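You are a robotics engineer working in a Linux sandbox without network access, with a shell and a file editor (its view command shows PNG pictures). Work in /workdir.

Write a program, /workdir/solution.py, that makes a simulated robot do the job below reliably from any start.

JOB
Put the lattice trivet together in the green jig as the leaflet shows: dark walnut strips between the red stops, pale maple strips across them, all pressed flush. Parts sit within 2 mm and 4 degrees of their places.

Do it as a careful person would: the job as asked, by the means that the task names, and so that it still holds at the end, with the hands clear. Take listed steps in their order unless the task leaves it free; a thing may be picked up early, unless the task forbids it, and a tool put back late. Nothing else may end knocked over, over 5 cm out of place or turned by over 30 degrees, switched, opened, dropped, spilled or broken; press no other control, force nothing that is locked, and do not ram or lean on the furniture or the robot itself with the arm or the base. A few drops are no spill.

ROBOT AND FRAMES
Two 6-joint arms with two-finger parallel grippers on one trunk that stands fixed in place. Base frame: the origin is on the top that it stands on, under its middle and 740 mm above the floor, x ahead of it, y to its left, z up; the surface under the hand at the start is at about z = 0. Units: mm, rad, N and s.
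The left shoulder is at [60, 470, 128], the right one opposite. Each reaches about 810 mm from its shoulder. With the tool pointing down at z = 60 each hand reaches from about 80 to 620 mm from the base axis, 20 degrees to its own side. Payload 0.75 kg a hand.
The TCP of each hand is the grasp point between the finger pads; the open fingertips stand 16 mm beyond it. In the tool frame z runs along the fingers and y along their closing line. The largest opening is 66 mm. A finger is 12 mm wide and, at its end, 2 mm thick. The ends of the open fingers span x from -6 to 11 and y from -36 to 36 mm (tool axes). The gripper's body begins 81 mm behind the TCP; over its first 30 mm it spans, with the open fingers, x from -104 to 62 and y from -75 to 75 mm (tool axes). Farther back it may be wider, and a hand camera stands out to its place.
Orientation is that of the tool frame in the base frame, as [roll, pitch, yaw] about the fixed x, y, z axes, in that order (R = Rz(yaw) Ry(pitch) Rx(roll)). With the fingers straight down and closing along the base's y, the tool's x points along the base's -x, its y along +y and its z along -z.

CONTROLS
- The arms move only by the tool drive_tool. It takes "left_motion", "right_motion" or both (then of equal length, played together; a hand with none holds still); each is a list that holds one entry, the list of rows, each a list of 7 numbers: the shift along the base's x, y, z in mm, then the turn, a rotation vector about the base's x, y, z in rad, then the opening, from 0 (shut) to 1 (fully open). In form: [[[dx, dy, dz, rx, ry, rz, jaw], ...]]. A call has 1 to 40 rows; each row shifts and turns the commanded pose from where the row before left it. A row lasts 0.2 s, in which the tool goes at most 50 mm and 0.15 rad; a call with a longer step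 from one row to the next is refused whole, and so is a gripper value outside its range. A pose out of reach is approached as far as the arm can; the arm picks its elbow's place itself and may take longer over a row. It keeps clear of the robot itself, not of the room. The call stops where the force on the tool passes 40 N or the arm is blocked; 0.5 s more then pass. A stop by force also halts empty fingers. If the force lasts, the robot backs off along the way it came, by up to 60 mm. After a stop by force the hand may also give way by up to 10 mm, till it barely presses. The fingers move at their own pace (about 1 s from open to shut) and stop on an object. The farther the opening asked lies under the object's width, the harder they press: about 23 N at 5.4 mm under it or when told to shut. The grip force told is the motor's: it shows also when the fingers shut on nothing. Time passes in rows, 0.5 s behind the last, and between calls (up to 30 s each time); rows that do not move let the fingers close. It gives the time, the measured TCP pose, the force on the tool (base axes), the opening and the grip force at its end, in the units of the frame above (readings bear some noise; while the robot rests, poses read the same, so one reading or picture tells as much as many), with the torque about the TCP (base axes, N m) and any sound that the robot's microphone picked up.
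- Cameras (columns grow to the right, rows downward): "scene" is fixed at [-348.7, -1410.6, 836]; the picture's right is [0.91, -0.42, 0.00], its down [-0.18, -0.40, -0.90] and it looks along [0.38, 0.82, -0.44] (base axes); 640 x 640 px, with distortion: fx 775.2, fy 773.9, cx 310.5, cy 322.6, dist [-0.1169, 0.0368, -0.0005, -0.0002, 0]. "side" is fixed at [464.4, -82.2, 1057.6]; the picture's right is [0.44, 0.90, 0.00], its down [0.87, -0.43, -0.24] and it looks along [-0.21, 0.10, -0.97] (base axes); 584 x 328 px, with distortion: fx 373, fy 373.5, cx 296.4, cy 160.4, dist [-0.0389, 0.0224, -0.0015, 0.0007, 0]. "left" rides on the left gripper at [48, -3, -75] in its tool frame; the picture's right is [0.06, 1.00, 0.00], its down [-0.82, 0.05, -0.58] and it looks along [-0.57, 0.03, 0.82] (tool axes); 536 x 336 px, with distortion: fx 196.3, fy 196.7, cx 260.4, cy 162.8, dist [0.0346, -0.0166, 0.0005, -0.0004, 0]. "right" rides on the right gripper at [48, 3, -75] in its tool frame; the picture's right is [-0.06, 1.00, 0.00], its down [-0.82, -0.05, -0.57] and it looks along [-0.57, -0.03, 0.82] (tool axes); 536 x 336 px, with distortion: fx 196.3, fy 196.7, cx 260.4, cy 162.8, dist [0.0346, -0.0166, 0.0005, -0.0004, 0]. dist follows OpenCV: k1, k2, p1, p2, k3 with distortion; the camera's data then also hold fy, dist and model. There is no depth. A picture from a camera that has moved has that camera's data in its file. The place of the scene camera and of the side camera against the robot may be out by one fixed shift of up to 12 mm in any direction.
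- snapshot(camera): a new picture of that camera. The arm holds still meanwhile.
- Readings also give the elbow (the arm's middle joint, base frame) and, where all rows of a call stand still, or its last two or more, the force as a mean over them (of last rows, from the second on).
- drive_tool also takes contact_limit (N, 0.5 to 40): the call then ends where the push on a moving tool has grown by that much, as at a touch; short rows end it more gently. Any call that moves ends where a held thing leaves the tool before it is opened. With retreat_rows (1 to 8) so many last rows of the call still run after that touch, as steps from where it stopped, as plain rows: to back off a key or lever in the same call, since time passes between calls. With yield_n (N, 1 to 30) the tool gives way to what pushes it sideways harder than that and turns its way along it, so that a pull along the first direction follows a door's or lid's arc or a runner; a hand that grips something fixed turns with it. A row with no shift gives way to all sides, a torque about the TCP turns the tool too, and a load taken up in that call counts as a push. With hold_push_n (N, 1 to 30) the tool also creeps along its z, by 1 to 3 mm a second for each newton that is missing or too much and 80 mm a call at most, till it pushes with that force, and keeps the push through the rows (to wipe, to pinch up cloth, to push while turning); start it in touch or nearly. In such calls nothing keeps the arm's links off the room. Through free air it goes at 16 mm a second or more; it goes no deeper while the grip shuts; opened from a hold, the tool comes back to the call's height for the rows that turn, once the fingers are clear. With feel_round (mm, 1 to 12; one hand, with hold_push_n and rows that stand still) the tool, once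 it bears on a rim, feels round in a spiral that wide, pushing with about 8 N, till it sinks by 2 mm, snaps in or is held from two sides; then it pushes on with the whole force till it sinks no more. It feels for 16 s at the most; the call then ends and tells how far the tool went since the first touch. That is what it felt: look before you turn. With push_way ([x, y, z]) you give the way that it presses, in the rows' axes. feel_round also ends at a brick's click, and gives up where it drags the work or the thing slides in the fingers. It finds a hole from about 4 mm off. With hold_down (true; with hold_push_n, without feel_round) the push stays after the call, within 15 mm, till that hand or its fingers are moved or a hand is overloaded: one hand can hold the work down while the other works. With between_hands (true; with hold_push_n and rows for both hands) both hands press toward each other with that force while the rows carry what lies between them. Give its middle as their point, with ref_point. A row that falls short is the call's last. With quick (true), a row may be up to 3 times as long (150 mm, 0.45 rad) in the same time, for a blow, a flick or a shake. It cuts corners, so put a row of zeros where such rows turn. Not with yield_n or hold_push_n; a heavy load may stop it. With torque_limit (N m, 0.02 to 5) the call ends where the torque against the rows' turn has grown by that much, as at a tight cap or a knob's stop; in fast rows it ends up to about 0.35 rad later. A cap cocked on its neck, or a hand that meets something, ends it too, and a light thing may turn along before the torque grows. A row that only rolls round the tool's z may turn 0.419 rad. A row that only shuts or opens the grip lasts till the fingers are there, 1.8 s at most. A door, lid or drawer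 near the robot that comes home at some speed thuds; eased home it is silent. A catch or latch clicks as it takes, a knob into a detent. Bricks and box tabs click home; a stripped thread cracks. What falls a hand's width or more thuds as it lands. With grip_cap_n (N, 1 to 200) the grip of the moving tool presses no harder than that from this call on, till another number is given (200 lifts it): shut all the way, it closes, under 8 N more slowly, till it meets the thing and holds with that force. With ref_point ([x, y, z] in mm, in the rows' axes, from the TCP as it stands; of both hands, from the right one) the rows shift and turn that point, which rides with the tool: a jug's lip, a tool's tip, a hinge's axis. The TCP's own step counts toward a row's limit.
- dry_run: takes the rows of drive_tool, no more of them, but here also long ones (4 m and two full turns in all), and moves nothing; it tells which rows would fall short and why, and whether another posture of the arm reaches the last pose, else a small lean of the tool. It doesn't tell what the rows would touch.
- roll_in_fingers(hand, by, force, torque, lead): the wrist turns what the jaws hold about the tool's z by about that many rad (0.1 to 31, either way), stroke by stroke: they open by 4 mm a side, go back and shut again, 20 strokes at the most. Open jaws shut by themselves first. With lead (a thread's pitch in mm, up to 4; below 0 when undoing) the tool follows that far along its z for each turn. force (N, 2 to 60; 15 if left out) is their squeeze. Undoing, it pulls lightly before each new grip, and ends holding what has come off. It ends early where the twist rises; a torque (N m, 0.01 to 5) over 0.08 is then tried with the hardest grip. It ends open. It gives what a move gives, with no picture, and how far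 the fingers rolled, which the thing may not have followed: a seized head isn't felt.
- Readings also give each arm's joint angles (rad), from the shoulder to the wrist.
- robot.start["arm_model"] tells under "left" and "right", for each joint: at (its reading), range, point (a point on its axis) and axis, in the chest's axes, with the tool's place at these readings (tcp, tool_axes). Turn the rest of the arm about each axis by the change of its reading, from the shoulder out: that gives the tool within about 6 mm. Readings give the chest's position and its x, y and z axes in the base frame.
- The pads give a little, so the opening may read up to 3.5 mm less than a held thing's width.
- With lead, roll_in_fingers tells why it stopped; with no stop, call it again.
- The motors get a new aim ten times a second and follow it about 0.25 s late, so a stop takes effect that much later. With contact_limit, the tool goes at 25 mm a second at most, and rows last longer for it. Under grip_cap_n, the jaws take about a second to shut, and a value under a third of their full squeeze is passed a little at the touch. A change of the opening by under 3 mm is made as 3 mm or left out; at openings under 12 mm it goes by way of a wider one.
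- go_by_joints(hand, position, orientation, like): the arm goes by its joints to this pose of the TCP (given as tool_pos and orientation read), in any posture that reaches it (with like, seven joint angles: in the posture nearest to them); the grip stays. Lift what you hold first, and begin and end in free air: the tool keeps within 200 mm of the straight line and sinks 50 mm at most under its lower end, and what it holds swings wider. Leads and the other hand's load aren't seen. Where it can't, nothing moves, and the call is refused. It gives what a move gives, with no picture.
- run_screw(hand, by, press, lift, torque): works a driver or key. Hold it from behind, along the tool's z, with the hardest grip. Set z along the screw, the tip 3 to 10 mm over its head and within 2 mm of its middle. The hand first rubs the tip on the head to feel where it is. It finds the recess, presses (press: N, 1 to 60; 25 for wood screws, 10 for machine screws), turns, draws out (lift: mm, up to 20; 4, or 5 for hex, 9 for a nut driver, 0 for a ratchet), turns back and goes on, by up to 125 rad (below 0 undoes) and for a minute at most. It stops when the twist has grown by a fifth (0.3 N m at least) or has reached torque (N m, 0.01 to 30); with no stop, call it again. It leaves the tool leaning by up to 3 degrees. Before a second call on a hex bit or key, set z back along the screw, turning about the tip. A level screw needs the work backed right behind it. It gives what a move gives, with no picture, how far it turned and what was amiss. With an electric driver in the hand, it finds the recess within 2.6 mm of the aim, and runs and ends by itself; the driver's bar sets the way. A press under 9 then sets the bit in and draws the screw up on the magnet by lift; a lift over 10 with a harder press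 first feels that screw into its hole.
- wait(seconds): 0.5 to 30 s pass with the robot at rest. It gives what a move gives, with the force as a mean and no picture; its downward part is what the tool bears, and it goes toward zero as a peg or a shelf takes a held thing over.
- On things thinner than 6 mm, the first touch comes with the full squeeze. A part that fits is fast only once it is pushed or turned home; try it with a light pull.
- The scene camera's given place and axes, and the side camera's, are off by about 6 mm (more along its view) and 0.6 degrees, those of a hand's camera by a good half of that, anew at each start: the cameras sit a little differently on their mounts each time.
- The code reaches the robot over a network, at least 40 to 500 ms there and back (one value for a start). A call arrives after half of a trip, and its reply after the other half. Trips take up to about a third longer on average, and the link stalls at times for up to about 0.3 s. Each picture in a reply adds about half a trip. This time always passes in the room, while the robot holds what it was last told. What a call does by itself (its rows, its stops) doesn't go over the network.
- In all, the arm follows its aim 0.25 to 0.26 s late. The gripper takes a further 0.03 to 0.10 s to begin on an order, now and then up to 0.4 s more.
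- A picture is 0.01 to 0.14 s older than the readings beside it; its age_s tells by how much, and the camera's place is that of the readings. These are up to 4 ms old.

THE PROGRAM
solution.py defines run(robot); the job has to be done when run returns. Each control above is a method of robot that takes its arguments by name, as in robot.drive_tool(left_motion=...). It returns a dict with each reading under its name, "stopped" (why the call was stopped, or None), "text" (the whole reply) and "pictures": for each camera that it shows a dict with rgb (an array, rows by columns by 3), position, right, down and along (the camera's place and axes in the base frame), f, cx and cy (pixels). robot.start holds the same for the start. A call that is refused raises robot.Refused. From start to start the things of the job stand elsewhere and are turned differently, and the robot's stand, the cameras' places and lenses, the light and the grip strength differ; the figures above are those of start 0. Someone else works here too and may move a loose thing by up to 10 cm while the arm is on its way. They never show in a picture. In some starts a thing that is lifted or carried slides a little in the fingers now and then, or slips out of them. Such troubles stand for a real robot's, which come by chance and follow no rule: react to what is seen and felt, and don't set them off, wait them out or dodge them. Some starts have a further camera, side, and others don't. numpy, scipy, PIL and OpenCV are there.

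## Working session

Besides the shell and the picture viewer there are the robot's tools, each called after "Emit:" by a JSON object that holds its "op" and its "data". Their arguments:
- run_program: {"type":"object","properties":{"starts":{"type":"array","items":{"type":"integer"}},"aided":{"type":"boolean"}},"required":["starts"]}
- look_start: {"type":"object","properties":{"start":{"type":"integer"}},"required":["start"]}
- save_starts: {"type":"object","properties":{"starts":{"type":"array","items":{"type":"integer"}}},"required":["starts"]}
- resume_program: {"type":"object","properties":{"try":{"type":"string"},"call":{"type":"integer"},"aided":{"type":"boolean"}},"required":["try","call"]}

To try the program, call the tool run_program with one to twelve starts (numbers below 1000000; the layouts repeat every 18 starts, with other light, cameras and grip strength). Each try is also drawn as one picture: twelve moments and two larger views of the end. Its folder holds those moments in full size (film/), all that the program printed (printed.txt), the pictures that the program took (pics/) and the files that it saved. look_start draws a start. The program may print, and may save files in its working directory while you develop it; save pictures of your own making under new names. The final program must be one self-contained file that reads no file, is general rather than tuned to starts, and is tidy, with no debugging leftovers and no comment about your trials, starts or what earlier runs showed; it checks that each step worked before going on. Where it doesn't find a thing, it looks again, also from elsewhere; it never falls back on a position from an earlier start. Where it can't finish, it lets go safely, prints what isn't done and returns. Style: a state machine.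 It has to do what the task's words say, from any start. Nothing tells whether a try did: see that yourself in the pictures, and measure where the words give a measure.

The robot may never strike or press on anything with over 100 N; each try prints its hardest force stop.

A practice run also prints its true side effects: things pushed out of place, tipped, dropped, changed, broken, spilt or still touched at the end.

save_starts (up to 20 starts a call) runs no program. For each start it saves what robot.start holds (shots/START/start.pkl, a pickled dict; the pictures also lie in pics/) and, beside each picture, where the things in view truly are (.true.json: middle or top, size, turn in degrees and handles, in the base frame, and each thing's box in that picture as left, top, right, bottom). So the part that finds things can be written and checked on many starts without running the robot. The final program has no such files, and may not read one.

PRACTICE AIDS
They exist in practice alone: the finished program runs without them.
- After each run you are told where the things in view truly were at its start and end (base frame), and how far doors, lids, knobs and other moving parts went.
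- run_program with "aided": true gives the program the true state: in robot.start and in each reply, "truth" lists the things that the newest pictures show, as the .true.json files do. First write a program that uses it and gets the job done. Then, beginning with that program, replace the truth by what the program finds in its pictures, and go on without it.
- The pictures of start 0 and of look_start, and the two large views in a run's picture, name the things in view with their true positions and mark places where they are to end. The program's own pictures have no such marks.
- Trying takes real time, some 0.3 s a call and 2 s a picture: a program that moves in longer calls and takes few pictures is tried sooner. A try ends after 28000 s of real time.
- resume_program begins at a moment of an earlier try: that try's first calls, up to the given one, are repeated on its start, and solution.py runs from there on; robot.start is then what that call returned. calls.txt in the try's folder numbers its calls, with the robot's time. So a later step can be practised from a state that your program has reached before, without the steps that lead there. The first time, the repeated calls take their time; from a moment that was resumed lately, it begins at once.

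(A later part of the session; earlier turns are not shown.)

```bash
cd /workdir && cat dev/p4.py
```

```text
# ---------------------------------------------------------------- the bench

WOOD_NAMES = {WALNUT: "walnut", MAPLE: "maple"}


@dataclass(frozen=True)
class Slot:
    """The place of one strip in the jig."""
    wood: int
    row: int

    @property
    def length(self):
        return LONG if abs(self.row) < 2 else SHORT

    @property
    def kind(self):
        return self.wood, self.length

    def strip(self, jig):
        offset = self.row * PITCH
        x, y, yaw = (offset, 0, np.pi / 2) if self.wood == WALNUT else (0, offset, 0)
        return Strip(self.wood, self.length, jig @ level(x, y, HEIGHT / 2, yaw), tracked=True)

    def __str__(self):
        return f"{'long' if self.length == LONG else 'short'} {WOOD_NAMES[self.wood]} strip in row {self.row:+d}"


# The leaflet's steps, in its order.
STEPS = [[Slot(wood, row) for row in rows] for wood in (WALNUT, MAPLE) for rows in ((0, -1, 1), (-2, 2))]
KIT = {step[0].kind: len(step) for step in STEPS}

# Points on one finger in the tool frame, y counted from its pad outward, and on the gripper's rail.
FINGER_POINTS = np.array([[-2, 0, 16.5], [8, 0, 16.5], [-2, 2, 16.5], [8, 2, 16.5], [-5, 1, 7], [-5, 5, 7], [10, 5, 7],
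                          [3, 10, -2], [3, 15, -13], [3, 24, -36]])
RAIL_POINTS = np.array(box_corners((-30, 0, 30), (-75, 75), (-81,)))


class Bench:
    """What is known of the jig and the strips, and the looks that tell it."""

    def __init__(self, arms):
        self.arms = arms
        self.jig = None
        self.sightings = []
        self.loose = []
        self.filled = []
        self.barred = []        # places where putting a strip down has failed

    def calibrate(self, arm, tool):
        """Adds a sighting of the tool in the jig's frame; refits all joint offsets and the jig's place."""
        for other, _, earlier in self.sightings:
            if other is arm and np.linalg.norm(gap(tool, earlier) * (1, 1, 1, 200, 200, 200)) < 60:
                return
        self.sightings.append((arm, arm.angles, tool))
        prior = np.diag(np.r_[np.tile([1, 1.5, 1.5, 3, 3, 3], 2) * DEG, 1e3, 1e3, 10] ** -2.0)
        weight = np.array([1.2, 1.2, 1.2, 0.25 * DEG, 0.25 * DEG, 0.25 * DEG]) ** -2
        for _ in range(4):
            information = prior.copy()
            pull = -prior @ np.concatenate([a.offsets for a in self.arms] + [np.zeros(3)])
            for seen_by, angles, seen in self.sightings:
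                pose, slopes = seen_by.forward(angles + seen_by.offsets)
                x, y, _ = pose[:3, 3] - self.jig[:3, 3]
                rows = np.zeros((6, 15))
                first = 6 * self.arms.index(seen_by)
                rows[:, first:first + 6] = slopes
                rows[[0, 1, 0, 1, 5], [12, 13, 14, 14, 14]] = -1, -1, y, -x, -1
                information += rows.T @ (rows * weight[:, None])
                pull += rows.T @ (weight * gap(self.jig @ seen, pose))
            change = np.linalg.solve(information, pull)
            for i, each in enumerate(self.arms):
                each.offsets = each.offsets + change[6 * i:6 * i + 6]
            self.jig = moved(self.jig, np.r_[change[12:14], 0, 0, 0, change[14]])

    def sight_jig(self, arm, picture):
        """Searches a whole picture for the jig and calibrates by it; tells whether it was there."""
        if arm.mount is None:
            arm.mount = find_mount(picture, arm.read_mount, arm.width)
            if arm.mount is None:
                return False
            picture.hide_fingers(arm.mount, arm.width)
        seen = find_jig(picture, arm.pose @ arm.mount)
        if seen is not None:
            seen = seen if seen[0, 0] > 0 else seen @ HALF_TURN
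            if self.jig is None:
                self.jig = level(*seen[:2, 3], PLATE_TOP, heading(seen))
            self.calibrate(arm, inverse(seen) @ arm.pose)
        return seen is not None

    def fixed(self):
        return [Body(JIG, self.jig)] + [slot.strip(self.jig) for slot in self.filled]

    def look(self, arm, held=None):
        """Takes a picture and, where it shows enough of the jig, corrects the arm's pose by it.

        A held strip is given at its pose in the tool frame.  Returns the picture and the camera's pose.
        """
        picture = arm.picture()
        arm.error = np.zeros(6)
        bodies, tool = self.fixed(), arm.pose
        blockers = self.loose + ([held.at(tool @ held.pose)] if held else [])
        camera = fit(picture, tool @ arm.mount, spread(tool, 2.5, 0.7), bodies, (7, 5, 3, 2.5), blockers)
        if bodies[0].support > 0.7 and bodies[0].shown > 45:
            arm.error = gap(camera @ inverse(arm.mount), tool)
        DEBUG.look(self, arm, picture, camera, bodies, blockers)  #DBG
        return picture, arm.pose @ arm.mount

    def measure(self, picture, camera, slot):
        """The strip in a slot as a picture shows it, or None if it isn't to be seen there."""
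        wanted = slot.strip(self.jig)
        others = [body for body in self.fixed() if not np.allclose(body.pose, wanted.pose) or body.shape is JIG]
        for shift, turn in (((0.3, 0.8, 2), (1, 1.5, 0.5)), ((4, 3, 3), (3, 2, 2))):
            strip = track(picture, camera, wanted.at(wanted.pose, spread(wanted.pose, shift, turn)), others)
            strip.likeness = likeness(picture, camera, strip, others)
            DEBUG.show(picture, camera, [strip], f"slot{slot.wood}{slot.row:+d}")  #DBG
            if strip.support > 0.72 and strip.shown > 25 and strip.likeness > 0.3:
                return strip
        return None

    def find_again(self, arm, strip, doubt, fallen):
        """Fits a strip to a new picture, near where it was seen; a fallen one, if need be, on any side."""
        picture, camera = self.look(arm)
        others = self.fixed() + self.loose
        pose = strip.pose if fallen else level(*strip.pose[:2, 3], HEIGHT / 2, heading(strip.pose))
        cov = spread(strip.bed(), (doubt, doubt, 4 if fallen else 2.5), (5, 3, 2) if fallen else (0.5, 0.8, 2))
        fitted = refit(picture, camera, strip.at(pose, cov), others)
        if fallen and not (fitted.is_borne_out() and fitted.support > 0.88):
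            rival = examine(picture, camera, strip, others)
            fitted = rival if rival.merit() > fitted.merit() + 0.15 else fitted
        DEBUG.show(picture, camera, [fitted], "grip")  #DBG
        return fitted

    def open_slots(self):
        """The empty slots of the first step that isn't finished."""
        empty = ([slot for slot in step if slot not in self.filled] for step in STEPS)
        return next((slots for slots in empty if slots), [])

    def lacks(self, kind, sure=True):
        """Whether not every strip of a kind is accounted for; with sure, by a fit that leaves no doubt."""
        loose = [strip for strip in self.loose if strip.is_sure() or not sure]
        return sum(each.kind == kind for each in loose + self.filled) < KIT[kind]

    def is_on_jig(self, strip):
        return abs(apply(inverse(self.jig), strip.line())[:, :2]).max(1).min() < PLATE_HALF

    def is_contradicted(self, picture, camera, strip):
        """Whether a picture shows that a loose strip doesn't lie as it is thought to."""
        others = [body for body in self.fixed() + self.loose if body is not strip]
        _, shown = picture.plan_view(camera, strip.line()[None])
        if shown.mean() < 0.7:
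            return False
        fitted = refit(picture, camera, strip.at(strip.pose, spread(strip.bed(), 5, (2, 1.5, 2))), others)
        plain = shown.all() and np.linalg.norm(gap(strip.pose, camera)[:3]) < 450
        return fitted.shown > 60 and (fitted.support < (0.72 if plain else 0.45) or plain and fitted.likeness < 0.3)

    def is_mistaken(self, strip):
        """Whether a find is a part of the leaflet, or seems to have fallen where no strip is ever carried."""
        (x, y, _), (eye_x, eye_y, _) = apply(inverse(self.jig), [strip.pose[:3, 3], strip.seen_from[:3, 3]])
        on_leaflet = x > PLATE_HALF and abs(np.interp(PLATE_HALF, (eye_x, x), (eye_y, y))) < 230
        return on_leaflet or strip.is_fallen() and np.hypot(x, y) > 530

    def spot(self, picture, camera, fallen):
        """Brings the list of loose strips up to date by a picture; looks for fallen ones too, if asked."""
        strips = [strip for strip in self.loose if not self.is_contradicted(picture, camera, strip)]
        before = list(strips)  #DBG
        self.loose, rivals = list(filter(Strip.is_sure, strips)), [strip for strip in strips if not strip.is_sure()]
        for slot in self.open_slots() if fallen else ():
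            strip = self.measure(picture, camera, slot) if self.lacks(slot.kind) else None
            if strip and not coincides(camera, strip, self.loose):
                strip.seen_from = camera
                (self.loose if strip.is_sure() else rivals).append(strip)
        for wood in {wood for wood, _ in filter(self.lacks, KIT)}:
            rivals += find_strips(picture, camera, wood, self.fixed() + self.loose, fallen)
        for strip in sorted(rivals, key=Strip.merit, reverse=True):
            wanted = strip.is_sure() or self.lacks(strip.kind, sure=False)
            known = coincides(strip.seen_from, strip, self.fixed() + self.loose)
            if wanted and not known and not self.is_mistaken(strip):
                self.loose.append(strip)
        DEBUG.show(picture, camera, [s for s in self.loose if s not in before], "spot")  #DBG

    def clashes(self, tool, opening, strip):
        """How many points of the gripper come down on something other than this strip."""
        fingers = [(FINGER_POINTS + (0, width / 2, 0)) * (1, side, 1)
                   for side in (-1, 1) for width in (WIDTH + 2, opening)]
        points, above = apply(tool, np.concatenate([*fingers, RAIL_POINTS])), tool[:3, 3] + (0, 0, 1e5)
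        others = [body for body in self.fixed() + self.loose if body is not strip]
        return (sum(crosses_boxes(above, points, body, 1.0, False).sum() for body in others)
                + (apply(tool, RAIL_POINTS)[:, 2] < 7).sum())
```

```bash
cd /workdir && cat dev/crop.py dev/zoom.py | head -40; ls runs/039_start412/pics | grep png | awk -F_ '$1+0>=250 && $1+0<=470' | sort -n | tr '\n' ' '; ls runs/039_start412/film
```

```text
import cv2,numpy as np,glob,sys
d=sys.argv[1]; ns=sys.argv[2].split(','); x0,x1=(int(v) for v in sys.argv[3].split(':')) if len(sys.argv)>3 else (400,700)
ims=[cv2.imread(glob.glob(f'/workdir/runs/{d}/v{int(n):03d}*.jpg')[0])[:,x0:x1] for n in ns]
per=max(1,2150//(x1-x0)); per=min(per,len(ims)); ims+=[ims[0]*0]*(-len(ims)%per)
for im,n in zip(ims,ns): cv2.putText(im,n,(5,25),0,0.9,(0,255,255),2)
cv2.imwrite('/workdir/tmp/a.png',np.vstack([np.hstack(ims[i:i+per]) for i in range(0,len(ims),per)]))
__name__='x'; exec(open('/workdir/dev/t12.py').read())
def zoom(f,size=(150,110),k=3,dots=False):
    d=load(f); s=d['strips'][0] if d['strips'] else None
    data=next(iter(d['data'].values())); im=data['rgb'][:,:,::-1].copy()
    c=d['pic'].project(d['camera'],s.line()); c=c[d['pic'].is_free(c)].mean(0) if s is not None else (268,168)
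    im=draw(d['pic'],d['camera'],d['strips'],k,d['bodies'])[::-1,::-1] if dots else cv2.resize(im,None,fx=k,fy=k,interpolation=cv2.INTER_CUBIC)
    im=cv2.getRectSubPix(np.ascontiguousarray(im),(size[0]*k,size[1]*k),(float(c[0]*k),float(c[1]*k)))[::-1,::-1].copy()
    cv2.putText(im,f[-12:-4],(5,20),0,0.7,(0,255,255),2); return im
if sys.argv[1:]:
    fs=[glob.glob(f'/workdir/runs/{sys.argv[1]}/d{int(n):03d}*.pkl')[0] for n in sys.argv[2].split(',')]
    sheet([zoom(f,(170,170),2,len(sys.argv)>3) for f in fs],min(4,len(fs)),'/workdir/tmp/a.png')
250_right.png 256_right.png 259_right.png 266_left.png 268_left.png 285_right.png 288_right.png 291_right.png 295_right.png 297_right.png 302_right.png 306_right.png 310_right.png 313_right.png 317_right.png 320_right.png 326_right.png 336_right.png 348_right.png 351_right.png 354_right.png 359_right.png 368_right.png 371_right.png 374_right.png 377_right.png 381_right.png 384_right.png 387_right.png 390_right.png 394_right.png 397_right.png 403_left.png 406_left.png 409_left.png 413_left.png 416_left.png 419_left.png 422_left.png 428_right.png 431_right.png 434_right.png 437_right.png 440_right.png 444_right.png 447_right.png 450_right.png 454_right.png 457_right.png 460_right.png 463_right.png 468_left.png 00_0s.png
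01_80s.png
02_213s.png
03_415s.png
04_810s.png
05_1123s.png
06_1746s.png
07_2411s.png
08_2979s.png
09_3493s.png
10_4316s.png
11_4968s.png
```

```bash
cd /workdir && cat dev/p2.py
```

```text
# ---------------------------------------------------------------- edge models

BLOCK, STOP, PLATE, WALNUT, MAPLE, FINGER, TOOTH, ANY = range(8)
# For each kind of edge: the mix of red, green and blue that is larger inside than
# outside, and the least step that counts, as a share of the brightness there.
# A TOOTH of a walnut strip stands out from the notch behind it; ANY is any change of colour.
EDGE_MIX = np.array([[1, -1, 0], [1, -1, 0], [-1, 1, 0], [.6, -1.5, .4], [0, 0, 1],
                     [-.33, -.33, -.33], [.33, .33, .33], [0, 0, 0]], np.float32)
EDGE_STEP = np.array([0.05, 0.15, 0.05, 0.045, 0.025, 0.2, 0.06, 0.07])
SPACING = 2.5


@dataclass
class Shape:
    """Points on the edges of a rigid thing, and the boxes that it fills."""
    point: np.ndarray
    tangent: np.ndarray
    faces: np.ndarray
    kind: np.ndarray
    boxes: np.ndarray


def shape_of(parts):
    """Builds a Shape from convex parts, each a kind and its corners."""
    boxes = np.array([[np.min(c, axis=0), np.max(c, axis=0)] for _, c in parts], float)
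    rows = []
    for kind, corners in parts:
        hull = ConvexHull(corners)
        for i, simplex in enumerate(hull.simplices):
            for k, j in enumerate(hull.neighbors[i]):
                one, other = hull.equations[i, :3], hull.equations[j, :3]
                a, b = hull.points[np.delete(simplex, k)]
                length = np.linalg.norm(b - a)
                if j < i or one @ other > 0.999 or length < 6:
                    continue
                for s in np.linspace(2, length - 2, int(length / SPACING)):
                    rows.append(np.r_[a + (b - a) * s / length, (b - a) / length, one, other, kind])
    rows = np.array(rows)
    point, faces = rows[:, :3], rows[:, 6:12].reshape(-1, 2, 3)
    keep = np.ones(len(rows), bool)
    if len({kind for kind, _ in parts}) == 1:
        # Where two parts of one piece of wood meet, there is no edge.
        for k in (0, 1):
            probe = (point + 0.2 * faces[:, k] - 0.1 * faces[:, 1 - k])[:, None]
            square = abs(faces[:, k]).max(1) > 0.99
            keep &= ~(square & ((probe > boxes[:, 0]) & (probe < boxes[:, 1])).all(2).any(1))
    return Shape(point[keep], rows[keep, 3:6], faces[keep], rows[keep, 12].astype(int), boxes)


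def box_corners(xs, ys, zs):
    return list(itertools.product(xs, ys, zs))


def jig_shape():
    parts = [(PLATE, box_corners((-PLATE_HALF, PLATE_HALF), (-PLATE_HALF, PLATE_HALF), (-PLATE_TOP, 0)))]
    for x, y in itertools.product((np.arange(4) - 1.5) * PITCH, repeat=2):
        corners = []
        for half, zs in ((BLOCK_HALF, (0, BLOCK_TOP - CHAMFER)), (BLOCK_HALF - CHAMFER, (BLOCK_TOP,))):
            corners += box_corners((x - half, x + half), (y - half, y + half), zs)
        parts.append((BLOCK, corners))
    for row, side in itertools.product(range(-2, 3), (-1, 1)):
        y = (LONG if abs(row) < 2 else SHORT) / 2 + 0.4
        section = ((y, 0), (y, 3.2), (y + 1.4, 4.6), (y + 8.8, 4.6), (y + 8.8, 0))
        parts.append((STOP, [(row * PITCH + x, side * v, z) for x in (-6, 6) for v, z in section]))
    return shape_of(parts)


def notch_places(length):
    count = int(length / PITCH) + 1
    return (np.arange(count) - (count - 1) / 2) * PITCH


def strip_shape(wood, length):
    """Walnut strips have their notches up, maple strips down."""
    up = 1 if wood == WALNUT else -1
    sides, half = (-WIDTH / 2, WIDTH / 2), HEIGHT / 2
    parts = [(wood, box_corners((-length / 2, length / 2), sides, (-up * half, 0)))]
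    notches = notch_places(length)
    for a, b in zip(np.r_[-length / 2, notches + NOTCH / 2], np.r_[notches - NOTCH / 2, length / 2]):
        top = (a + CHAMFER * (a > -length / 2), b - CHAMFER * (b < length / 2))
        parts.append((wood, box_corners((a, b), sides, (0, up * (half - CHAMFER)))
                      + box_corners(top, sides, (up * half,))))
    return shape_of(parts)


JIG = jig_shape()
STOPS = slice(-10, None)
STRIPS = {(wood, length): strip_shape(wood, length)
          for wood in (WALNUT, MAPLE) for length in (LONG, SHORT)}

# One finger's outline as the hand camera sees it, y counted from its pad outward.
FINGER_FAR = np.array([[-1.9, 0.1, 16.6], [-16.4, 4.1, -23.4]])
FINGER_END = np.array([[-1.9, 0.1, 16.6], [7.5, 0.1, 16.6]])
FINGER_NEAR = np.array([[7.9, 2.0, 16.6], [14.2, 14.3, -13.4]])
FINGER_COVER = np.array([[-30.0, 7.0, -58.0], [-1.9, 0.1, 16.6], [7.9, 0.1, 16.6], [7.9, 2.0, 16.6],
                         [19.2, 23.5, -36.0], [20.0, 110.0, -36.0], [-30.0, 110.0, -58.0]])


@dataclass(eq=False)
class Body:
    """A shape at a pose.  With a covariance, a fit may move it.

    A tracked body is known closely enough for any edge of the picture to count as its own.
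    """
    shape: Shape
    pose: np.ndarray
    cov: np.ndarray = None
    tracked: bool = False
    shown: int = 0
    support: float = 0.0
    ends: tuple = (False, False)


class Strip(Body):
    """A strip of the kit at a pose."""

    def __init__(self, wood, length, pose, cov=None, tracked=False):
        super().__init__(STRIPS[wood, length], pose, cov, tracked)
        self.wood, self.length, self.likeness = wood, length, 0.0
        self.seen_from = None       # the camera's pose, if a search has found it

    @property
    def kind(self):
        return self.wood, self.length

    @property
    def roll(self):
        """By how many quarter turns about its length it is from standing as it is built in."""
        return round(np.arctan2(self.pose[2, 1], self.pose[2, 2]) / QUARTER)

    def is_askew(self):
        """Whether it lies on one of its long edges, as in a notch or against another strip."""
        return abs(self.pose[2, 1:3]).min() > np.sin(25 * DEG)

    def is_upright(self):
        return not self.roll and not self.is_askew()

    def is_raised(self):
        return self.pose[2, 3] > HEIGHT / 2 + 5

    def is_fallen(self):
        """Whether it lies otherwise than upright on the bench."""
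        return self.is_raised() or not self.is_upright()

    def bed(self):
        """A frame in its middle with x along it and y level; a slight slope counts as none."""
        slope = np.arcsin(self.pose[2, 0])
        tilt = rotation((0, -slope * (abs(slope) > 2 * DEG), 0))
        return level(*self.pose[:3, 3], heading(self.pose)) @ frame(axes=tilt)

    def at(self, pose, cov=None, tracked=False):
        return Strip(self.wood, self.length, pose, cov, tracked)

    def facing(self, direction):
        """The strip's pose, turned end for end if its x points against a direction."""
        return self.pose if self.pose[:3, 0] @ direction > 0 else self.pose @ HALF_TURN

    def line(self):
        return apply(self.pose, np.linspace((-self.length / 2, 0, 0), (self.length / 2, 0, 0), 15))

    def distance(self, points):
        """How far points lie from the strip's middle line, seen from above."""
        local = apply(inverse(level(*self.pose[:3, 3], heading(self.pose))), points)
        return np.hypot(np.maximum(abs(local[..., 0]) - self.length / 2, 0), local[..., 1])

    def miss(self, goal):
        """Where its two ends lie from those of a goal pose: along, across and up."""
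        ends = np.array([[-self.length / 2, 0, 0], [self.length / 2, 0, 0]])
        return apply(inverse(goal) @ self.facing(goal[:3, 0]), ends) - ends

    def is_borne_out(self):
        """Whether the last fit found the strip's edges, colour and notches where they should be."""
        enough = 0.8 if self.tracked else (0.85 if self.wood == MAPLE else 0.72) - 0.1 * bool(self.roll)
        return self.support > enough and self.shown > 40 and self.likeness > (0.55 if self.tracked else 0.3)

    def is_clear(self):
        return self.is_borne_out() and all(self.ends)

    def is_sure(self):
        """False for a strip that a search has found by a poor fit."""
        return self.seen_from is None or self.support + self.likeness / 2 > 1.3

    def merit(self):
        """Rates the last fit, to choose among several."""
        return self.is_borne_out() + 1.5 * self.support + self.likeness / 2 + 0.2 * sum(self.ends)


# ---------------------------------------------------------------- pictures

class Picture:
    """A hand camera's picture and its lens."""

    def __init__(self, data):
        self.rgb = cv2.GaussianBlur(data["rgb"].astype(np.float32), (0, 0), 0.6)
        self.focal = np.array([data["f"], data.get("fy", data["f"])])
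        self.middle = np.array([data["cx"], data["cy"]])
        self.dist = np.array(data.get("dist", np.zeros(5)), float)
        axes = np.array([data["right"], data["down"], data["along"]]).T
        self.read_pose = frame(data["position"], Rotation.from_matrix(axes).as_matrix())
        self.free = np.ones(self.rgb.shape[:2], np.uint8)

    def project(self, camera, points):
        local = (points - camera[:3, 3]) @ camera[:3, :3]
        depth = np.maximum(local[..., 2], 0.3 * np.linalg.norm(local, axis=-1))
        x, y = local[..., 0] / depth, local[..., 1] / depth
        r = np.minimum(x * x + y * y, 3.0)
        k1, k2, p1, p2, k3 = self.dist
        scale = 1 + r * (k1 + r * (k2 + r * k3))
        return np.stack([x * scale + 2 * p1 * x * y + p2 * (r + 2 * x * x),
                         y * scale + 2 * p2 * x * y + p1 * (r + 2 * y * y)], -1) * self.focal + self.middle

    def colours(self, pixels):
        return cv2.remap(self.rgb, pixels.astype(np.float32), None, cv2.INTER_LINEAR,
                         borderMode=cv2.BORDER_REPLICATE)

    def is_free(self, pixels):
        """Whether pixels lie in the picture and clear of the fingers."""
        x, y = np.moveaxis(np.rint(pixels).astype(int), -1, 0)
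        rows, columns = self.free.shape
        inside = (x > 1) & (x < columns - 2) & (y > 1) & (y < rows - 2)
        return inside & (self.free[y * inside, x * inside] > 0)

    def hide_fingers(self, mount, opening):
        self.free[:] = 1
        for side in (-1, 1):
            corners = (FINGER_COVER + (0, opening / 2, 0)) * (1, side, 1)
            outline = np.concatenate([np.linspace(a, b, 12) for a, b in zip(corners, np.roll(corners, -1, 0))])
            cv2.fillPoly(self.free, [np.rint(self.project(mount, outline)).astype(np.int32)], 0)
        self.free = cv2.erode(self.free, np.ones((7, 7), np.uint8))

    def normals(self, camera, points, tangents, outward):
        """Pixels of edge points, the edges' outward normals there and pixels per mm along them."""
        pixels = self.project(camera, points)
        along = (self.project(camera, points + 0.1 * tangents) - pixels) / 0.1
        scale = np.linalg.norm(along, axis=1) + 1e-9
        normals = along[:, ::-1] * (-1, 1) / scale[:, None]
        side = ((self.project(camera, points + 0.1 * outward) - pixels) * normals).sum(1)
        return pixels, normals * np.where(side < 0, -1, 1)[:, None], scale

    def steps(self, pixels, normals, kinds, reach):
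        """Offsets along the normals, and each edge's step there in units of the least that counts."""
        offsets = np.arange(-reach - 1, reach + 1.01, 0.25)
        probes = pixels[:, None] + offsets[:, None] * normals[:, None]
        colours, free = self.colours(probes), self.is_free(probes)
        change, mean = colours[:, :-8] - colours[:, 8:], (colours[:, :-8] + colours[:, 8:]) / 2 + 1
        steps = (change * EDGE_MIX[kinds][:, None]).sum(2)
        # A change of hue weighs more than one of brightness, which a shadow makes too.
        hue = change - mean * (change.sum(2) / mean.sum(2))[..., None]
        steps = np.where((kinds == ANY)[:, None], np.hypot(change.mean(2), 2 * np.linalg.norm(hue, axis=2)), steps)
        least = EDGE_STEP[kinds] * colours.mean((1, 2)) + np.where(kinds == ANY, 4, 1)
        return offsets[4:-4], steps * free[:, :-8] * free[:, 8:] / least[:, None]

    def find_edges(self, pixels, normals, kinds, reach):
        """Searches along each normal; gives the edge's pixel and whether there is one."""
        offsets, steps = self.steps(pixels, normals, kinds, reach)
        best = (steps * np.exp(-0.5 * (offsets / reach) ** 2)).argmax(1)
        peak = steps[np.arange(len(best)), best]
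        share = np.maximum(steps - 0.6 * peak[:, None], 0) * (abs(offsets - offsets[best, None]) <= 2)
        shift = (share * offsets).sum(1) / (share.sum(1) + 1e-9)
        return pixels + shift[:, None] * normals, (peak > 1) & (abs(offsets[best]) < reach)

    def slopes(self, camera, points, normals):
        """How far a point's image moves along its normal for each mm that the point moves."""
        pixels = self.project(camera, points)
        return np.stack([((self.project(camera, points + 0.01 * axis) - pixels) * normals).sum(1) / 0.01
                         for axis in np.eye(3)], 1)

    def plan_view(self, camera, ground):
        """Colours at a grid of world points, and where the picture shows them well."""
        pixels = self.project(camera, ground)
        rays = ground - camera[:3, 3]
        rays /= np.linalg.norm(rays, axis=-1, keepdims=True)
        return self.colours(pixels) + 1, self.is_free(pixels) & (rays[..., 2] < -0.3) & (rays @ camera[:3, 2] > 0.5)


def crosses_boxes(eye, points, body, margin, beyond, parts=slice(None)):
    """Whether the rays from the eye to the points (or on, beyond them) pass through parts of a body."""
    back = inverse(body.pose)
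    start = apply(back, eye)
    rays = (apply(back, points) - start)[:, None] + 1e-9
    one = (body.shape.boxes[parts, 0] - margin - start) / rays
    other = (body.shape.boxes[parts, 1] + margin - start) / rays
    enter, leave = np.minimum(one, other).max(2), np.maximum(one, other).min(2)
    return ((enter < leave) & (leave > 0) & (beyond | (enter < 1))).any(1)


def visible_edges(picture, camera, body, others):
    """A body's edge points that the picture should show, with pixels, normals, kinds and weights."""
    shape, eye = body.shape, camera[:3, 3]
    facing = np.einsum("ij,ikj->ik", apply(inverse(body.pose), eye) - shape.point, shape.faces)
    use = facing[:, 0] * facing[:, 1] < 0
    outward = shape.faces.sum(1)
    if shape.kind[0] == MAPLE and not body.tracked:
        # Maple hardly stands out from the bench, but its lit top does from all around it.
        lit = (shape.faces @ body.pose[2, :3] > 0.5) & (abs(shape.faces).max(2) > 0.99) & (facing > 0)
        use = lit.sum(1) == 1
        outward = (shape.faces * ~lit[..., None]).sum(1)
    index = np.flatnonzero(use)
    points = apply(body.pose, shape.point[index])
    rays = points - eye
    use = picture.is_free(picture.project(camera, points))
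    use &= rays @ camera[:3, 2] > 0.5 * np.linalg.norm(rays, axis=1)
    index, points = index[use], points[use]
    use = ~crosses_boxes(eye, points, body, -0.8, False)
    kinds = np.where(body.tracked, ANY, shape.kind[index])
    if shape.kind[0] == WALNUT or body.tracked:
        # An edge with more of the same strip behind it shows only at the teeth of a walnut strip.
        backed, rays = crosses_boxes(eye, points, body, -0.8, True), points - eye
< truncated lines 311-368 >
...rmation, pull)
            for i, b in enumerate(loose):
                b.pose = moved(b.pose, change[6 * i:6 * i + 6])
            swell += change[6 * len(loose):]
    cov = np.linalg.inv(information)
    for i, b in enumerate(loose):
        b.cov = cov[6 * i:6 * i + 6, 6 * i:6 * i + 6]
    for body, index, target, normals, kinds, weight, found in edges:
        miss = ((target - picture.project(eye.pose, apply(body.pose, body.shape.point[index]))) * normals).sum(1)
        good = found & (abs(miss - swell[kinds]) < 1.3)
        body.support = float(weight @ good / weight.sum())
        if body.shape is not JIG and good.any():
            body.ends = ends_shown(picture, body, index[good], target[good], normals[good])
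    return eye.pose


def ends_shown(picture, strip, index, pixels, normals):
    """For each end of a strip: whether its edge was found, with another colour beyond it."""
    shape, kind = strip.shape, strip.wood
    probes = pixels[:, None] + np.array([-2.0, 3.0, 6.0])[:, None] * normals[:, None]
    colours = picture.colours(probes)
    tone = colours @ EDGE_MIX[kind]
    plain = np.median(tone[:, 0]) - tone[:, 1:].max(1) > EDGE_STEP[kind] * colours.mean()
    across = abs(shape.tangent[index, 1 + strip.roll % 2]) > 0.9
    plain = (plain | strip.tracked) & picture.is_free(probes[:, 1]) & across
    x = shape.point[index, 0] / shape.boxes[0, 1, 0]
    return tuple(bool((plain & (side * x > 0.999)).sum() >= 2) for side in (-1, 1))


# ---------------------------------------------------------------- finding things

def find_mount(picture, nominal, opening):
    """Where the camera truly sits on the tool, from the fingertips in its picture; or None."""
    points, tangents, outward = [], [], []
    for side in (-1, 1):
        for (a, b), count in ((FINGER_FAR, 14), (FINGER_END, 8), (FINGER_NEAR, 14)):
            for share in np.linspace(0.15, 0.85, count):
                point = a + (b - a) * share
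                points.append((point + (0, opening / 2, 0)) * (1, side, 1))
                tangents.append((b - a) * (1, side, 1) / np.linalg.norm(b - a))
                outward.append((point - (3, 4, 4)) * (1, side, 1))
    points, tangents, outward = np.array(points), np.array(tangents), np.array(outward)
    kinds = np.full(len(points), FINGER)
    _, normals, _ = picture.normals(nominal, points, tangents, outward)
    shifts = np.array(list(itertools.product(np.arange(-11, 11.1, 1.0), np.arange(-11, 11.1, 1.0),
                                             np.arange(-14, 14.1, 2.0))))
    pixels = picture.project(nominal, points - shifts[:, None])
    inner, outer = (picture.colours(pixels + s * normals).mean(2) + 5 for s in (-2.0, 2.0))
    mount = frame(nominal[:3, 3] + shifts[np.minimum(np.log(outer / inner), 0.7).sum(1).argmax()], nominal[:3, :3])
    prior = np.linalg.inv(spread(nominal, 5, 0.3))
    for reach in (4, 3, 2.5, 2.5):
        pixels, normals, _ = picture.normals(mount, points, tangents, outward)
        target, found = picture.find_edges(pixels, normals, kinds, reach)
        miss = ((target - pixels) * normals).sum(1)
        slopes = picture.slopes(mount, points, normals)
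        rows = -np.c_[slopes, np.cross(points - mount[:3, 3], slopes)]
        trust = found / ((reach / 4) ** 2 + miss ** 2)
        mount = moved(mount, np.linalg.solve(prior + rows.T @ (rows * trust[:, None]),
                                             prior @ gap(nominal, mount) + rows.T @ (trust * miss)))
    return mount if np.mean(found & (abs(miss) < 0.8)) > 0.7 else None


def ground_grid(middle, half, step, z):
    ticks = np.arange(-half, half + 0.1, step)
    x, y = np.meshgrid(middle[0] + ticks, middle[1] + ticks)
    return np.stack([x, y, np.full_like(x, z)], -1)


def greenness(colours):
    red, green, blue = np.moveaxis(colours, -1, 0)
    return ((2 * green - red - blue) > 0.055 * colours.sum(-1)) & (green > 0.97 * red)


def find_jig(picture, camera):
    """The jig's pose as seen from a roughly known camera pose, or None."""
    step = 3.0
    ground = ground_grid(camera[:2, 3] + 150 * camera[:2, 2], 600, step, PLATE_TOP)
    colours, valid = picture.plan_view(camera, ground)
    green = (np.where(greenness(colours), 1, -1) * valid).astype(np.float32)
    around = ground_grid((0, 0), 195, step, 0)
    guesses = []
    for yaw in np.arange(-45, 45, 3) * DEG:
        local = abs(apply(level(0, 0, 0, -yaw), around)[..., :2])
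        block = (abs(local % PITCH - PITCH / 2) < BLOCK_HALF).all(-1) & (local < 2 * PITCH).all(-1)
        out = local.max(-1) - PLATE_HALF
        pattern = np.select([block, out < 0, out < 18], [-2, 1, -0.5]).astype(np.float32)
        score = cv2.filter2D(green, -1, pattern, borderType=cv2.BORDER_CONSTANT)
        guesses.append((score.max(), *ground.reshape(-1, 3)[score.argmax()], yaw))
    _, x, y, z, yaw = max(guesses)
    best, most = None, 0
    for quarter, dx, dy in [(q, *d) for d in ((0, 0), (7, 0), (-7, 0), (0, 7), (0, -7)) for q in (0, 1)]:
        pose = level(x + dx, y + dy, z, yaw + quarter * np.pi / 2)
        jig = Body(JIG, pose, spread(pose, 12, 4))
        fit(picture, camera, None, [jig], (10, 8, 5, 3, 2.5))
        if jig.support > most and jig.shown > 250:
            best, most = jig, jig.support
        if quarter and most > 0.85:
            break
    return best.pose if most > 0.7 else None


def bar_guesses(picture, camera, wood, z, others):
    """Places where the plan view shows a further bar of this wood's colour: (score, strip)."""
    step, eye, middle = 2.0, camera[:3, 3], camera[:2, 3] + 200 * camera[:2, 2]
    ground = ground_grid(middle, 280, step, z + (HEIGHT / 2 if wood == MAPLE else 3))
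    colours, valid = picture.plan_view(camera, ground)
    if wood == MAPLE:
        tone, flank, enough = np.log(colours[..., 2]), 6, 0.12
    else:
        dark = -np.log(colours[..., 1])
        tone, flank, enough = dark - 0.6 * (colours[..., 0] < 1.12 * colours[..., 1]), 8, 0.4
    # Where a known strip of that wood shows, there is neither a further bar nor anything to mar one's flank.
    known = np.zeros(valid.shape, np.uint8)
    for other in others:
        if other.shape.kind[0] == wood:
            corners = box_corners(*np.outer((other.length + 2, WIDTH + 2, HEIGHT + 2), (-0.5, 0.5)))
            rays = apply(other.pose, corners) - eye
            cells = (eye + rays * (ground[0, 0, 2] - eye[2]) / rays[:, 2:] - ground[0, 0])[:, :2] / step
            cv2.fillConvexPoly(known, cv2.convexHull(np.rint(cells).astype(np.int32)), 1)
    tone = np.where(valid, tone, np.nan)
    tone = np.dstack([np.where(known, np.nan, tone), np.where(known, -9, tone)]).astype(np.float32)
    size = tone.shape[0]
    centre = (size - 1) / 2
    guesses = []
    for yaw in np.arange(-90, 90, 3.0):
        core, sides = cv2.split(cv2.warpAffine(tone, cv2.getRotationMatrix2D((centre, centre), yaw, 1), (size, size),
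                                               borderValue=(np.nan, np.nan)))
        ridge = (np.minimum(np.roll(core, 1, 0), np.roll(core, -1, 0))
                 - np.maximum(np.roll(sides, flank, 0), np.roll(sides, -flank, 0)))
        vote = np.nan_to_num(np.clip(ridge / enough, 0, 1) - 0.4).astype(np.float32)
        for length in (LONG, SHORT):
            inner, outer = (cv2.boxFilter(vote, -1, (int(n / step) | 1, 1), normalize=False,
                                          borderType=cv2.BORDER_CONSTANT) for n in (length, length + 40))
            score = 2 * inner - outer
            peaks = (score == cv2.dilate(score, np.ones((9, 41), np.uint8))) & (inner > 12)
            for row, col in zip(*np.nonzero(peaks)):
                pose = level(*middle, z, yaw * DEG) @ frame(((col - centre) * step, (row - centre) * step, 0))
                guesses.append((score[row, col], Strip(wood, length, pose)))
    return guesses


def likeness(picture, camera, strip, others):
    """From 0 to 1: how well the best of a strip's upper faces shows its wood and its notches."""
    upper = [quarter for quarter in range(4) if rolled(strip.pose, -quarter * QUARTER)[2, 2] > 0.5]
    return max((face_likeness(picture, camera, strip, quarter, others) for quarter in upper), default=0.0)


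def face_likeness(picture, camera, strip, quarter, others):
    """The likeness of the face that is on top at a roll of so many quarter turns, taken half by half."""
    wide, high = (HEIGHT, WIDTH) if quarter % 2 else (WIDTH, HEIGHT)
    bed = rolled(strip.pose, -quarter * QUARTER)
    in_notch, beside = [-5, -2.5, 0, 2.5, 5], [-16, -13, -11, 11, 13, 16]
    notch, y, offset = np.meshgrid(notch_places(strip.length), (-0.27 * wide, 0.27 * wide), in_notch + beside,
                                   indexing="ij")
    points = apply(bed, np.c_[(notch + offset).ravel(), y.ravel(), np.full(y.size, high / 2)])
    pixels = picture.project(camera, points)
    seen = picture.is_free(pixels)
    for other in others:
        seen &= ~crosses_boxes(camera[:3, 3], points, other, 0, False)
    colours = picture.colours(pixels[None]).reshape(*y.shape, 3)[seen.reshape(y.shape).all((1, 2))] + 1
    if not len(colours):
        return 0.0
    notches, wood = np.split(colours, [len(in_notch)], axis=2)
    # Against the lit bench, maple is as bright and no redder; walnut is dark and, unlike a shadow, purplish.
    red, green, blue = np.median(wood, axis=(0, 1, 2)) / np.percentile(picture.rgb[picture.free > 0], 80, axis=0)
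    coloured = {MAPLE: green > 0.87 * (1 + bed[2, 2]) / 2 and red < 1.05 * green,
                WALNUT: green < 0.8 and red * blue > 1.04 * green ** 2}
    if not coloured[strip.wood]:
        return 0.0
    change = np.log(notches / np.median(wood, axis=2, keepdims=True))
    contrast = np.median(np.hypot(change.mean(3), 2 * change.std(3)).max(2), axis=0)
    _, across, up = (1 if strip.wood == WALNUT else -1) * strip.pose[:3, 2] @ bed[:3, :3]
    expected = up + across * np.array([-1, 1]) > 0.5
    return float(1 - abs(contrast / max(contrast.max(), 0.3) - expected).max())


def track(picture, camera, strip, others):
    """Fits a strip that may have shifted a little: tries many poses by its covariance, refines the best."""
    strip = strip.at(strip.pose, strip.cov, True)
    root, draws = np.linalg.cholesky(strip.cov), np.random.default_rng(0).standard_normal((12000, 6))
    expected = strip.pose
    for scale in (1.0, 0.3):
        index, pixels, normals, kinds, weight = visible_edges(picture, camera, strip, others)
        if len(index) < 10:
            return strip
        offsets, steps = picture.steps(pixels, normals, kinds, 30)
        merit = cv2.GaussianBlur((steps / (2 + abs(steps))).astype(np.float32), (9, 1), 2)
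        # The few edges that run across the strip are all that tell its place along it.
        weight = weight * np.where(abs(strip.shape.tangent[index, 1]) > 0.9, 4, 1)
        points = apply(strip.pose, strip.shape.point[index])
        slopes = picture.slopes(camera, points, normals)
        changes = scale * np.r_[draws, draws[:4000] / 4] @ root.T
        shifts = changes @ np.c_[slopes, np.cross(points - strip.pose[:3, 3], slopes)].T
        columns = np.clip(np.rint((shifts - offsets[0]) * 4), 0, len(offsets) - 1).astype(int)
        unlikely = np.linalg.norm(np.linalg.solve(root, (changes + gap(strip.pose, expected)).T), axis=0)
        score = merit[np.arange(len(index)), columns] @ weight - 1.5 * unlikely
        strip.pose = moved(strip.pose, changes[score.argmax()])
    fit(picture, camera, None, [strip], (2.5, 2.5, 2), others)
    return strip


def refit(picture, camera, strip, others):
    """Fits a loose strip's outline to a picture, from the best of a few starts along its length.

    The outline of a fallen walnut strip tells too little, so then its other edges are fitted too.
    """
    near = picture.focal[0] / np.linalg.norm(strip.pose[:3, 3] - camera[:3, 3])
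    doubt = np.sqrt(strip.pose[:3, 0] @ strip.cov[:3, :3] @ strip.pose[:3, 0])
    trials = []
    for shift in (0, -doubt, doubt, -2 * doubt, 2 * doubt):
        trial = strip.at(strip.pose @ frame((shift, 0, 0)), strip.cov)
        fit(picture, camera, None, [trial], (3 + 4 * near, 3 + 2 * near, 3, 2.5), others)
        trial.likeness = likeness(picture, camera, trial, others)
        trials.append(trial)
        if trial.support < 0.4 or trial.is_clear() and trial.likeness > 0.7:
            break
    best = max(trials, key=Strip.merit)
    if strip.wood == WALNUT and best.is_fallen() and best.support > 0.45 and best.likeness > 0.15:
        best = track(picture, camera, best.at(best.pose, strip.cov + spread(best.pose, (5, 0, 0), 0)), others)
        best.likeness = likeness(picture, camera, best, others)
    return best


def examine(picture, camera, strip, others):
    """Fits a strip that may have fallen: on each of its sides and, over the jig's grooves, on each edge."""
    def trial(bed, roll):
        return refit(picture, camera, strip.at(rolled(bed, roll), spread(bed, (6, 5, 5), (4, 3, 3))), others)

    trials = []
    for quarter in range(4):
        trials.append(trial(strip.bed(), quarter * QUARTER))
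        if trials[-1].support < 0.3:
            break
    best = max(trials, key=Strip.merit)
    jig = next(other.pose for other in others if other.shape is JIG)
    if 0.55 < best.support < 0.95 and abs(apply(inverse(jig), best.pose[:3, 3])[:2]).max() < PLATE_HALF - WIDTH:
        trials += [trial(best.bed(), (quarter + 0.5) * QUARTER) for quarter in range(4)]
    return max(trials, key=Strip.merit)


def coincides(camera, strip, others):
    """Whether a strip would show where a known strip of its wood does."""
    alike = [other for other in others if other.shape.kind[0] == strip.wood]
    return any(crosses_boxes(camera[:3, 3], strip.line(), other, 2, True).mean() > 0.5 for other in alike)


def find_strips(picture, camera, wood, others, fallen):
    """The further strips of one wood that a picture shows from end to end.

    They stand on the bench or, if they may have fallen, lie on any side and on other things.
    """
    levels = HEIGHT / 2 + np.array([0, 15, 30] if fallen else [0])
    guesses = [guess for z in levels for guess in bar_guesses(picture, camera, wood, z, others)]
    found, tried = [], []
    for _, guess in sorted(guesses, key=lambda guess: -guess[0]):
        known = [*others, *filter(Strip.is_sure, found)]
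        if any(other.kind == guess.kind and abs(other.miss(guess.pose)).max() < 14 for other in tried):
            continue
        if not coincides(camera, guess, known):
            tried.append(guess)
            guess.cov = spread(guess.pose, (6, 5, 2.5), (0.5, 0.8, 3))
            strip = (examine if fallen else refit)(picture, camera, guess, known)
            if strip.is_clear():
                strip.seen_from = camera
                found.append(strip)
            elif len(tried) > len(found) + 6 + 3 * len(levels):
                break
    return found
```

```bash
cd /workdir && cat runs/039_start412/pics/310_right.json | head -40; head -3 runs/039_start412/calls.txt; cat dev/util.py | head -60; cat dev/t12.py | head -60
```

```text
{"position": [280.4, -208.4, 87.1], "right": [-0.9998, 0.0172, -0.0123], "down": [0.0002, 0.5896, 0.8077], "along": [0.0211, 0.8075, -0.5894], "f": 196.3, "cx": 260.4, "cy": 162.8, "fy": 196.7, "dist": [0.0346, -0.0166, 0.0005, -0.0004, 0], "model": "radial", "age_s": 0.027}1 2.9 s go_by_joints
2 5.1 s go_by_joints
3 5.3 s dry_run
import pickle, time, sys, os
_d=os.path.dirname(os.path.abspath(__file__))
for f in ('p1','p2','p3','p4','p5'):
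    if os.path.exists(f'{_d}/{f}.py'): exec(compile(open(f'{_d}/{f}.py').read(),f'{_d}/{f}.py','exec'),globals())
np.set_printoptions(precision=2,suppress=True,linewidth=200)
def rpose(r,h): return frame(r[h+'_tool_pos'],Rotation.from_euler('xyz',r[h+'_orientation']).as_matrix())
def draw(pic,cam,bodies,k=2,blockers=()):
    im=cv2.resize(pic.rgb[:,:,::-1].astype(np.uint8),None,fx=k,fy=k,interpolation=cv2.INTER_CUBIC)
    m=cv2.resize(pic.free,None,fx=k,fy=k,interpolation=cv2.INTER_NEAREST)==0; im[m]=im[m]*0.7+np.array([60,0,0])
    for b in bodies:
        i,px,n,kk,w=visible_edges(pic,cam,b,[*bodies,*blockers])
        if not len(i): continue
        t,f=pic.find_edges(px,n,kk,2.5); ok=f&(np.linalg.norm(t-px,axis=1)<1)
        for p,o in zip(px,ok): cv2.circle(im,tuple(np.rint((p+.5)*k-.5).astype(int)),1 if k>1 else 0,(255,80,0) if o else (0,0,255),-1)
    return np.ascontiguousarray(im[::-1,::-1])
def sheet(ims,n,name):
    ims=list(ims); ims+=[ims[0]*0]*(-len(ims)%n); cv2.imwrite(name,np.vstack([np.hstack(ims[i:i+n]) for i in range(0,len(ims),n)]))
class DEBUG:
    look=show=note=staticmethod(lambda *a,**k:None)
exec(open('/workdir/dev/util.py').read().replace("os.path.dirname(os.path.abspath(__file__))","'/workdir/dev'"))
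import glob
def load(f):
    d=pickle.load(open(f,'rb')); p=Picture(next(iter(d['data'].values())))
    p.free=np.unpackbits(d['free'])[:p.free.size].reshape(p.free.shape)
    un=lambda t: Body(JIG,t[2]) if t[0] is None else Strip(*t)
    for k in ('strips','bodies','blockers'): d[k]=[un(t) for t in d[k]]
    d['pic']=p; return d
if __name__=='__main__':
  ims=[]
  for run,ns in (('013_start20',(46,50,51,55,56,86,88)),('013_start29',(49,50,51,56,57,89,90))):
    for n in ns:
        d=load(glob.glob(f'/workdir/runs/{run}/d{n:03d}*.pkl')[0]); s=d['strips'][0]
        rel=inverse(d['camera'])@s.pose
        t=min((t for t in d['truth'] if 'maple' in t['name']),key=lambda t:np.linalg.norm(t['centre']-s.pose[:3,3]))
        c=np.mean([t['centre'] for t in d['truth'] if 'long walnut' in t['name']],0)
        out=[]
        for tracked in (False,True):
            B=[b if b.shape is JIG else b.at(b.pose,None,tracked) for b in d['bodies']]
            cam,cov=fit(d['pic'],d['camera'],spread(d['tool'],2.5,0.7),B,(7,5,3,2.5),d['blockers'])
            p=(cam@rel)[:3,3]-B[0].pose[:3,3]-(0,0,9)
            print(run,n,tracked,p,'truth',t['centre']-c,'sd',np.sqrt(np.diag(cov))[:3],[(b.shown,round(b.support,2)) for b in B])
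            if n in (55,56) and run[-1]=='0': ims.append(draw(d['pic'],cam,B,2,d['blockers']))
  sheet(ims[:2],2,'/workdir/tmp/a.png')
```

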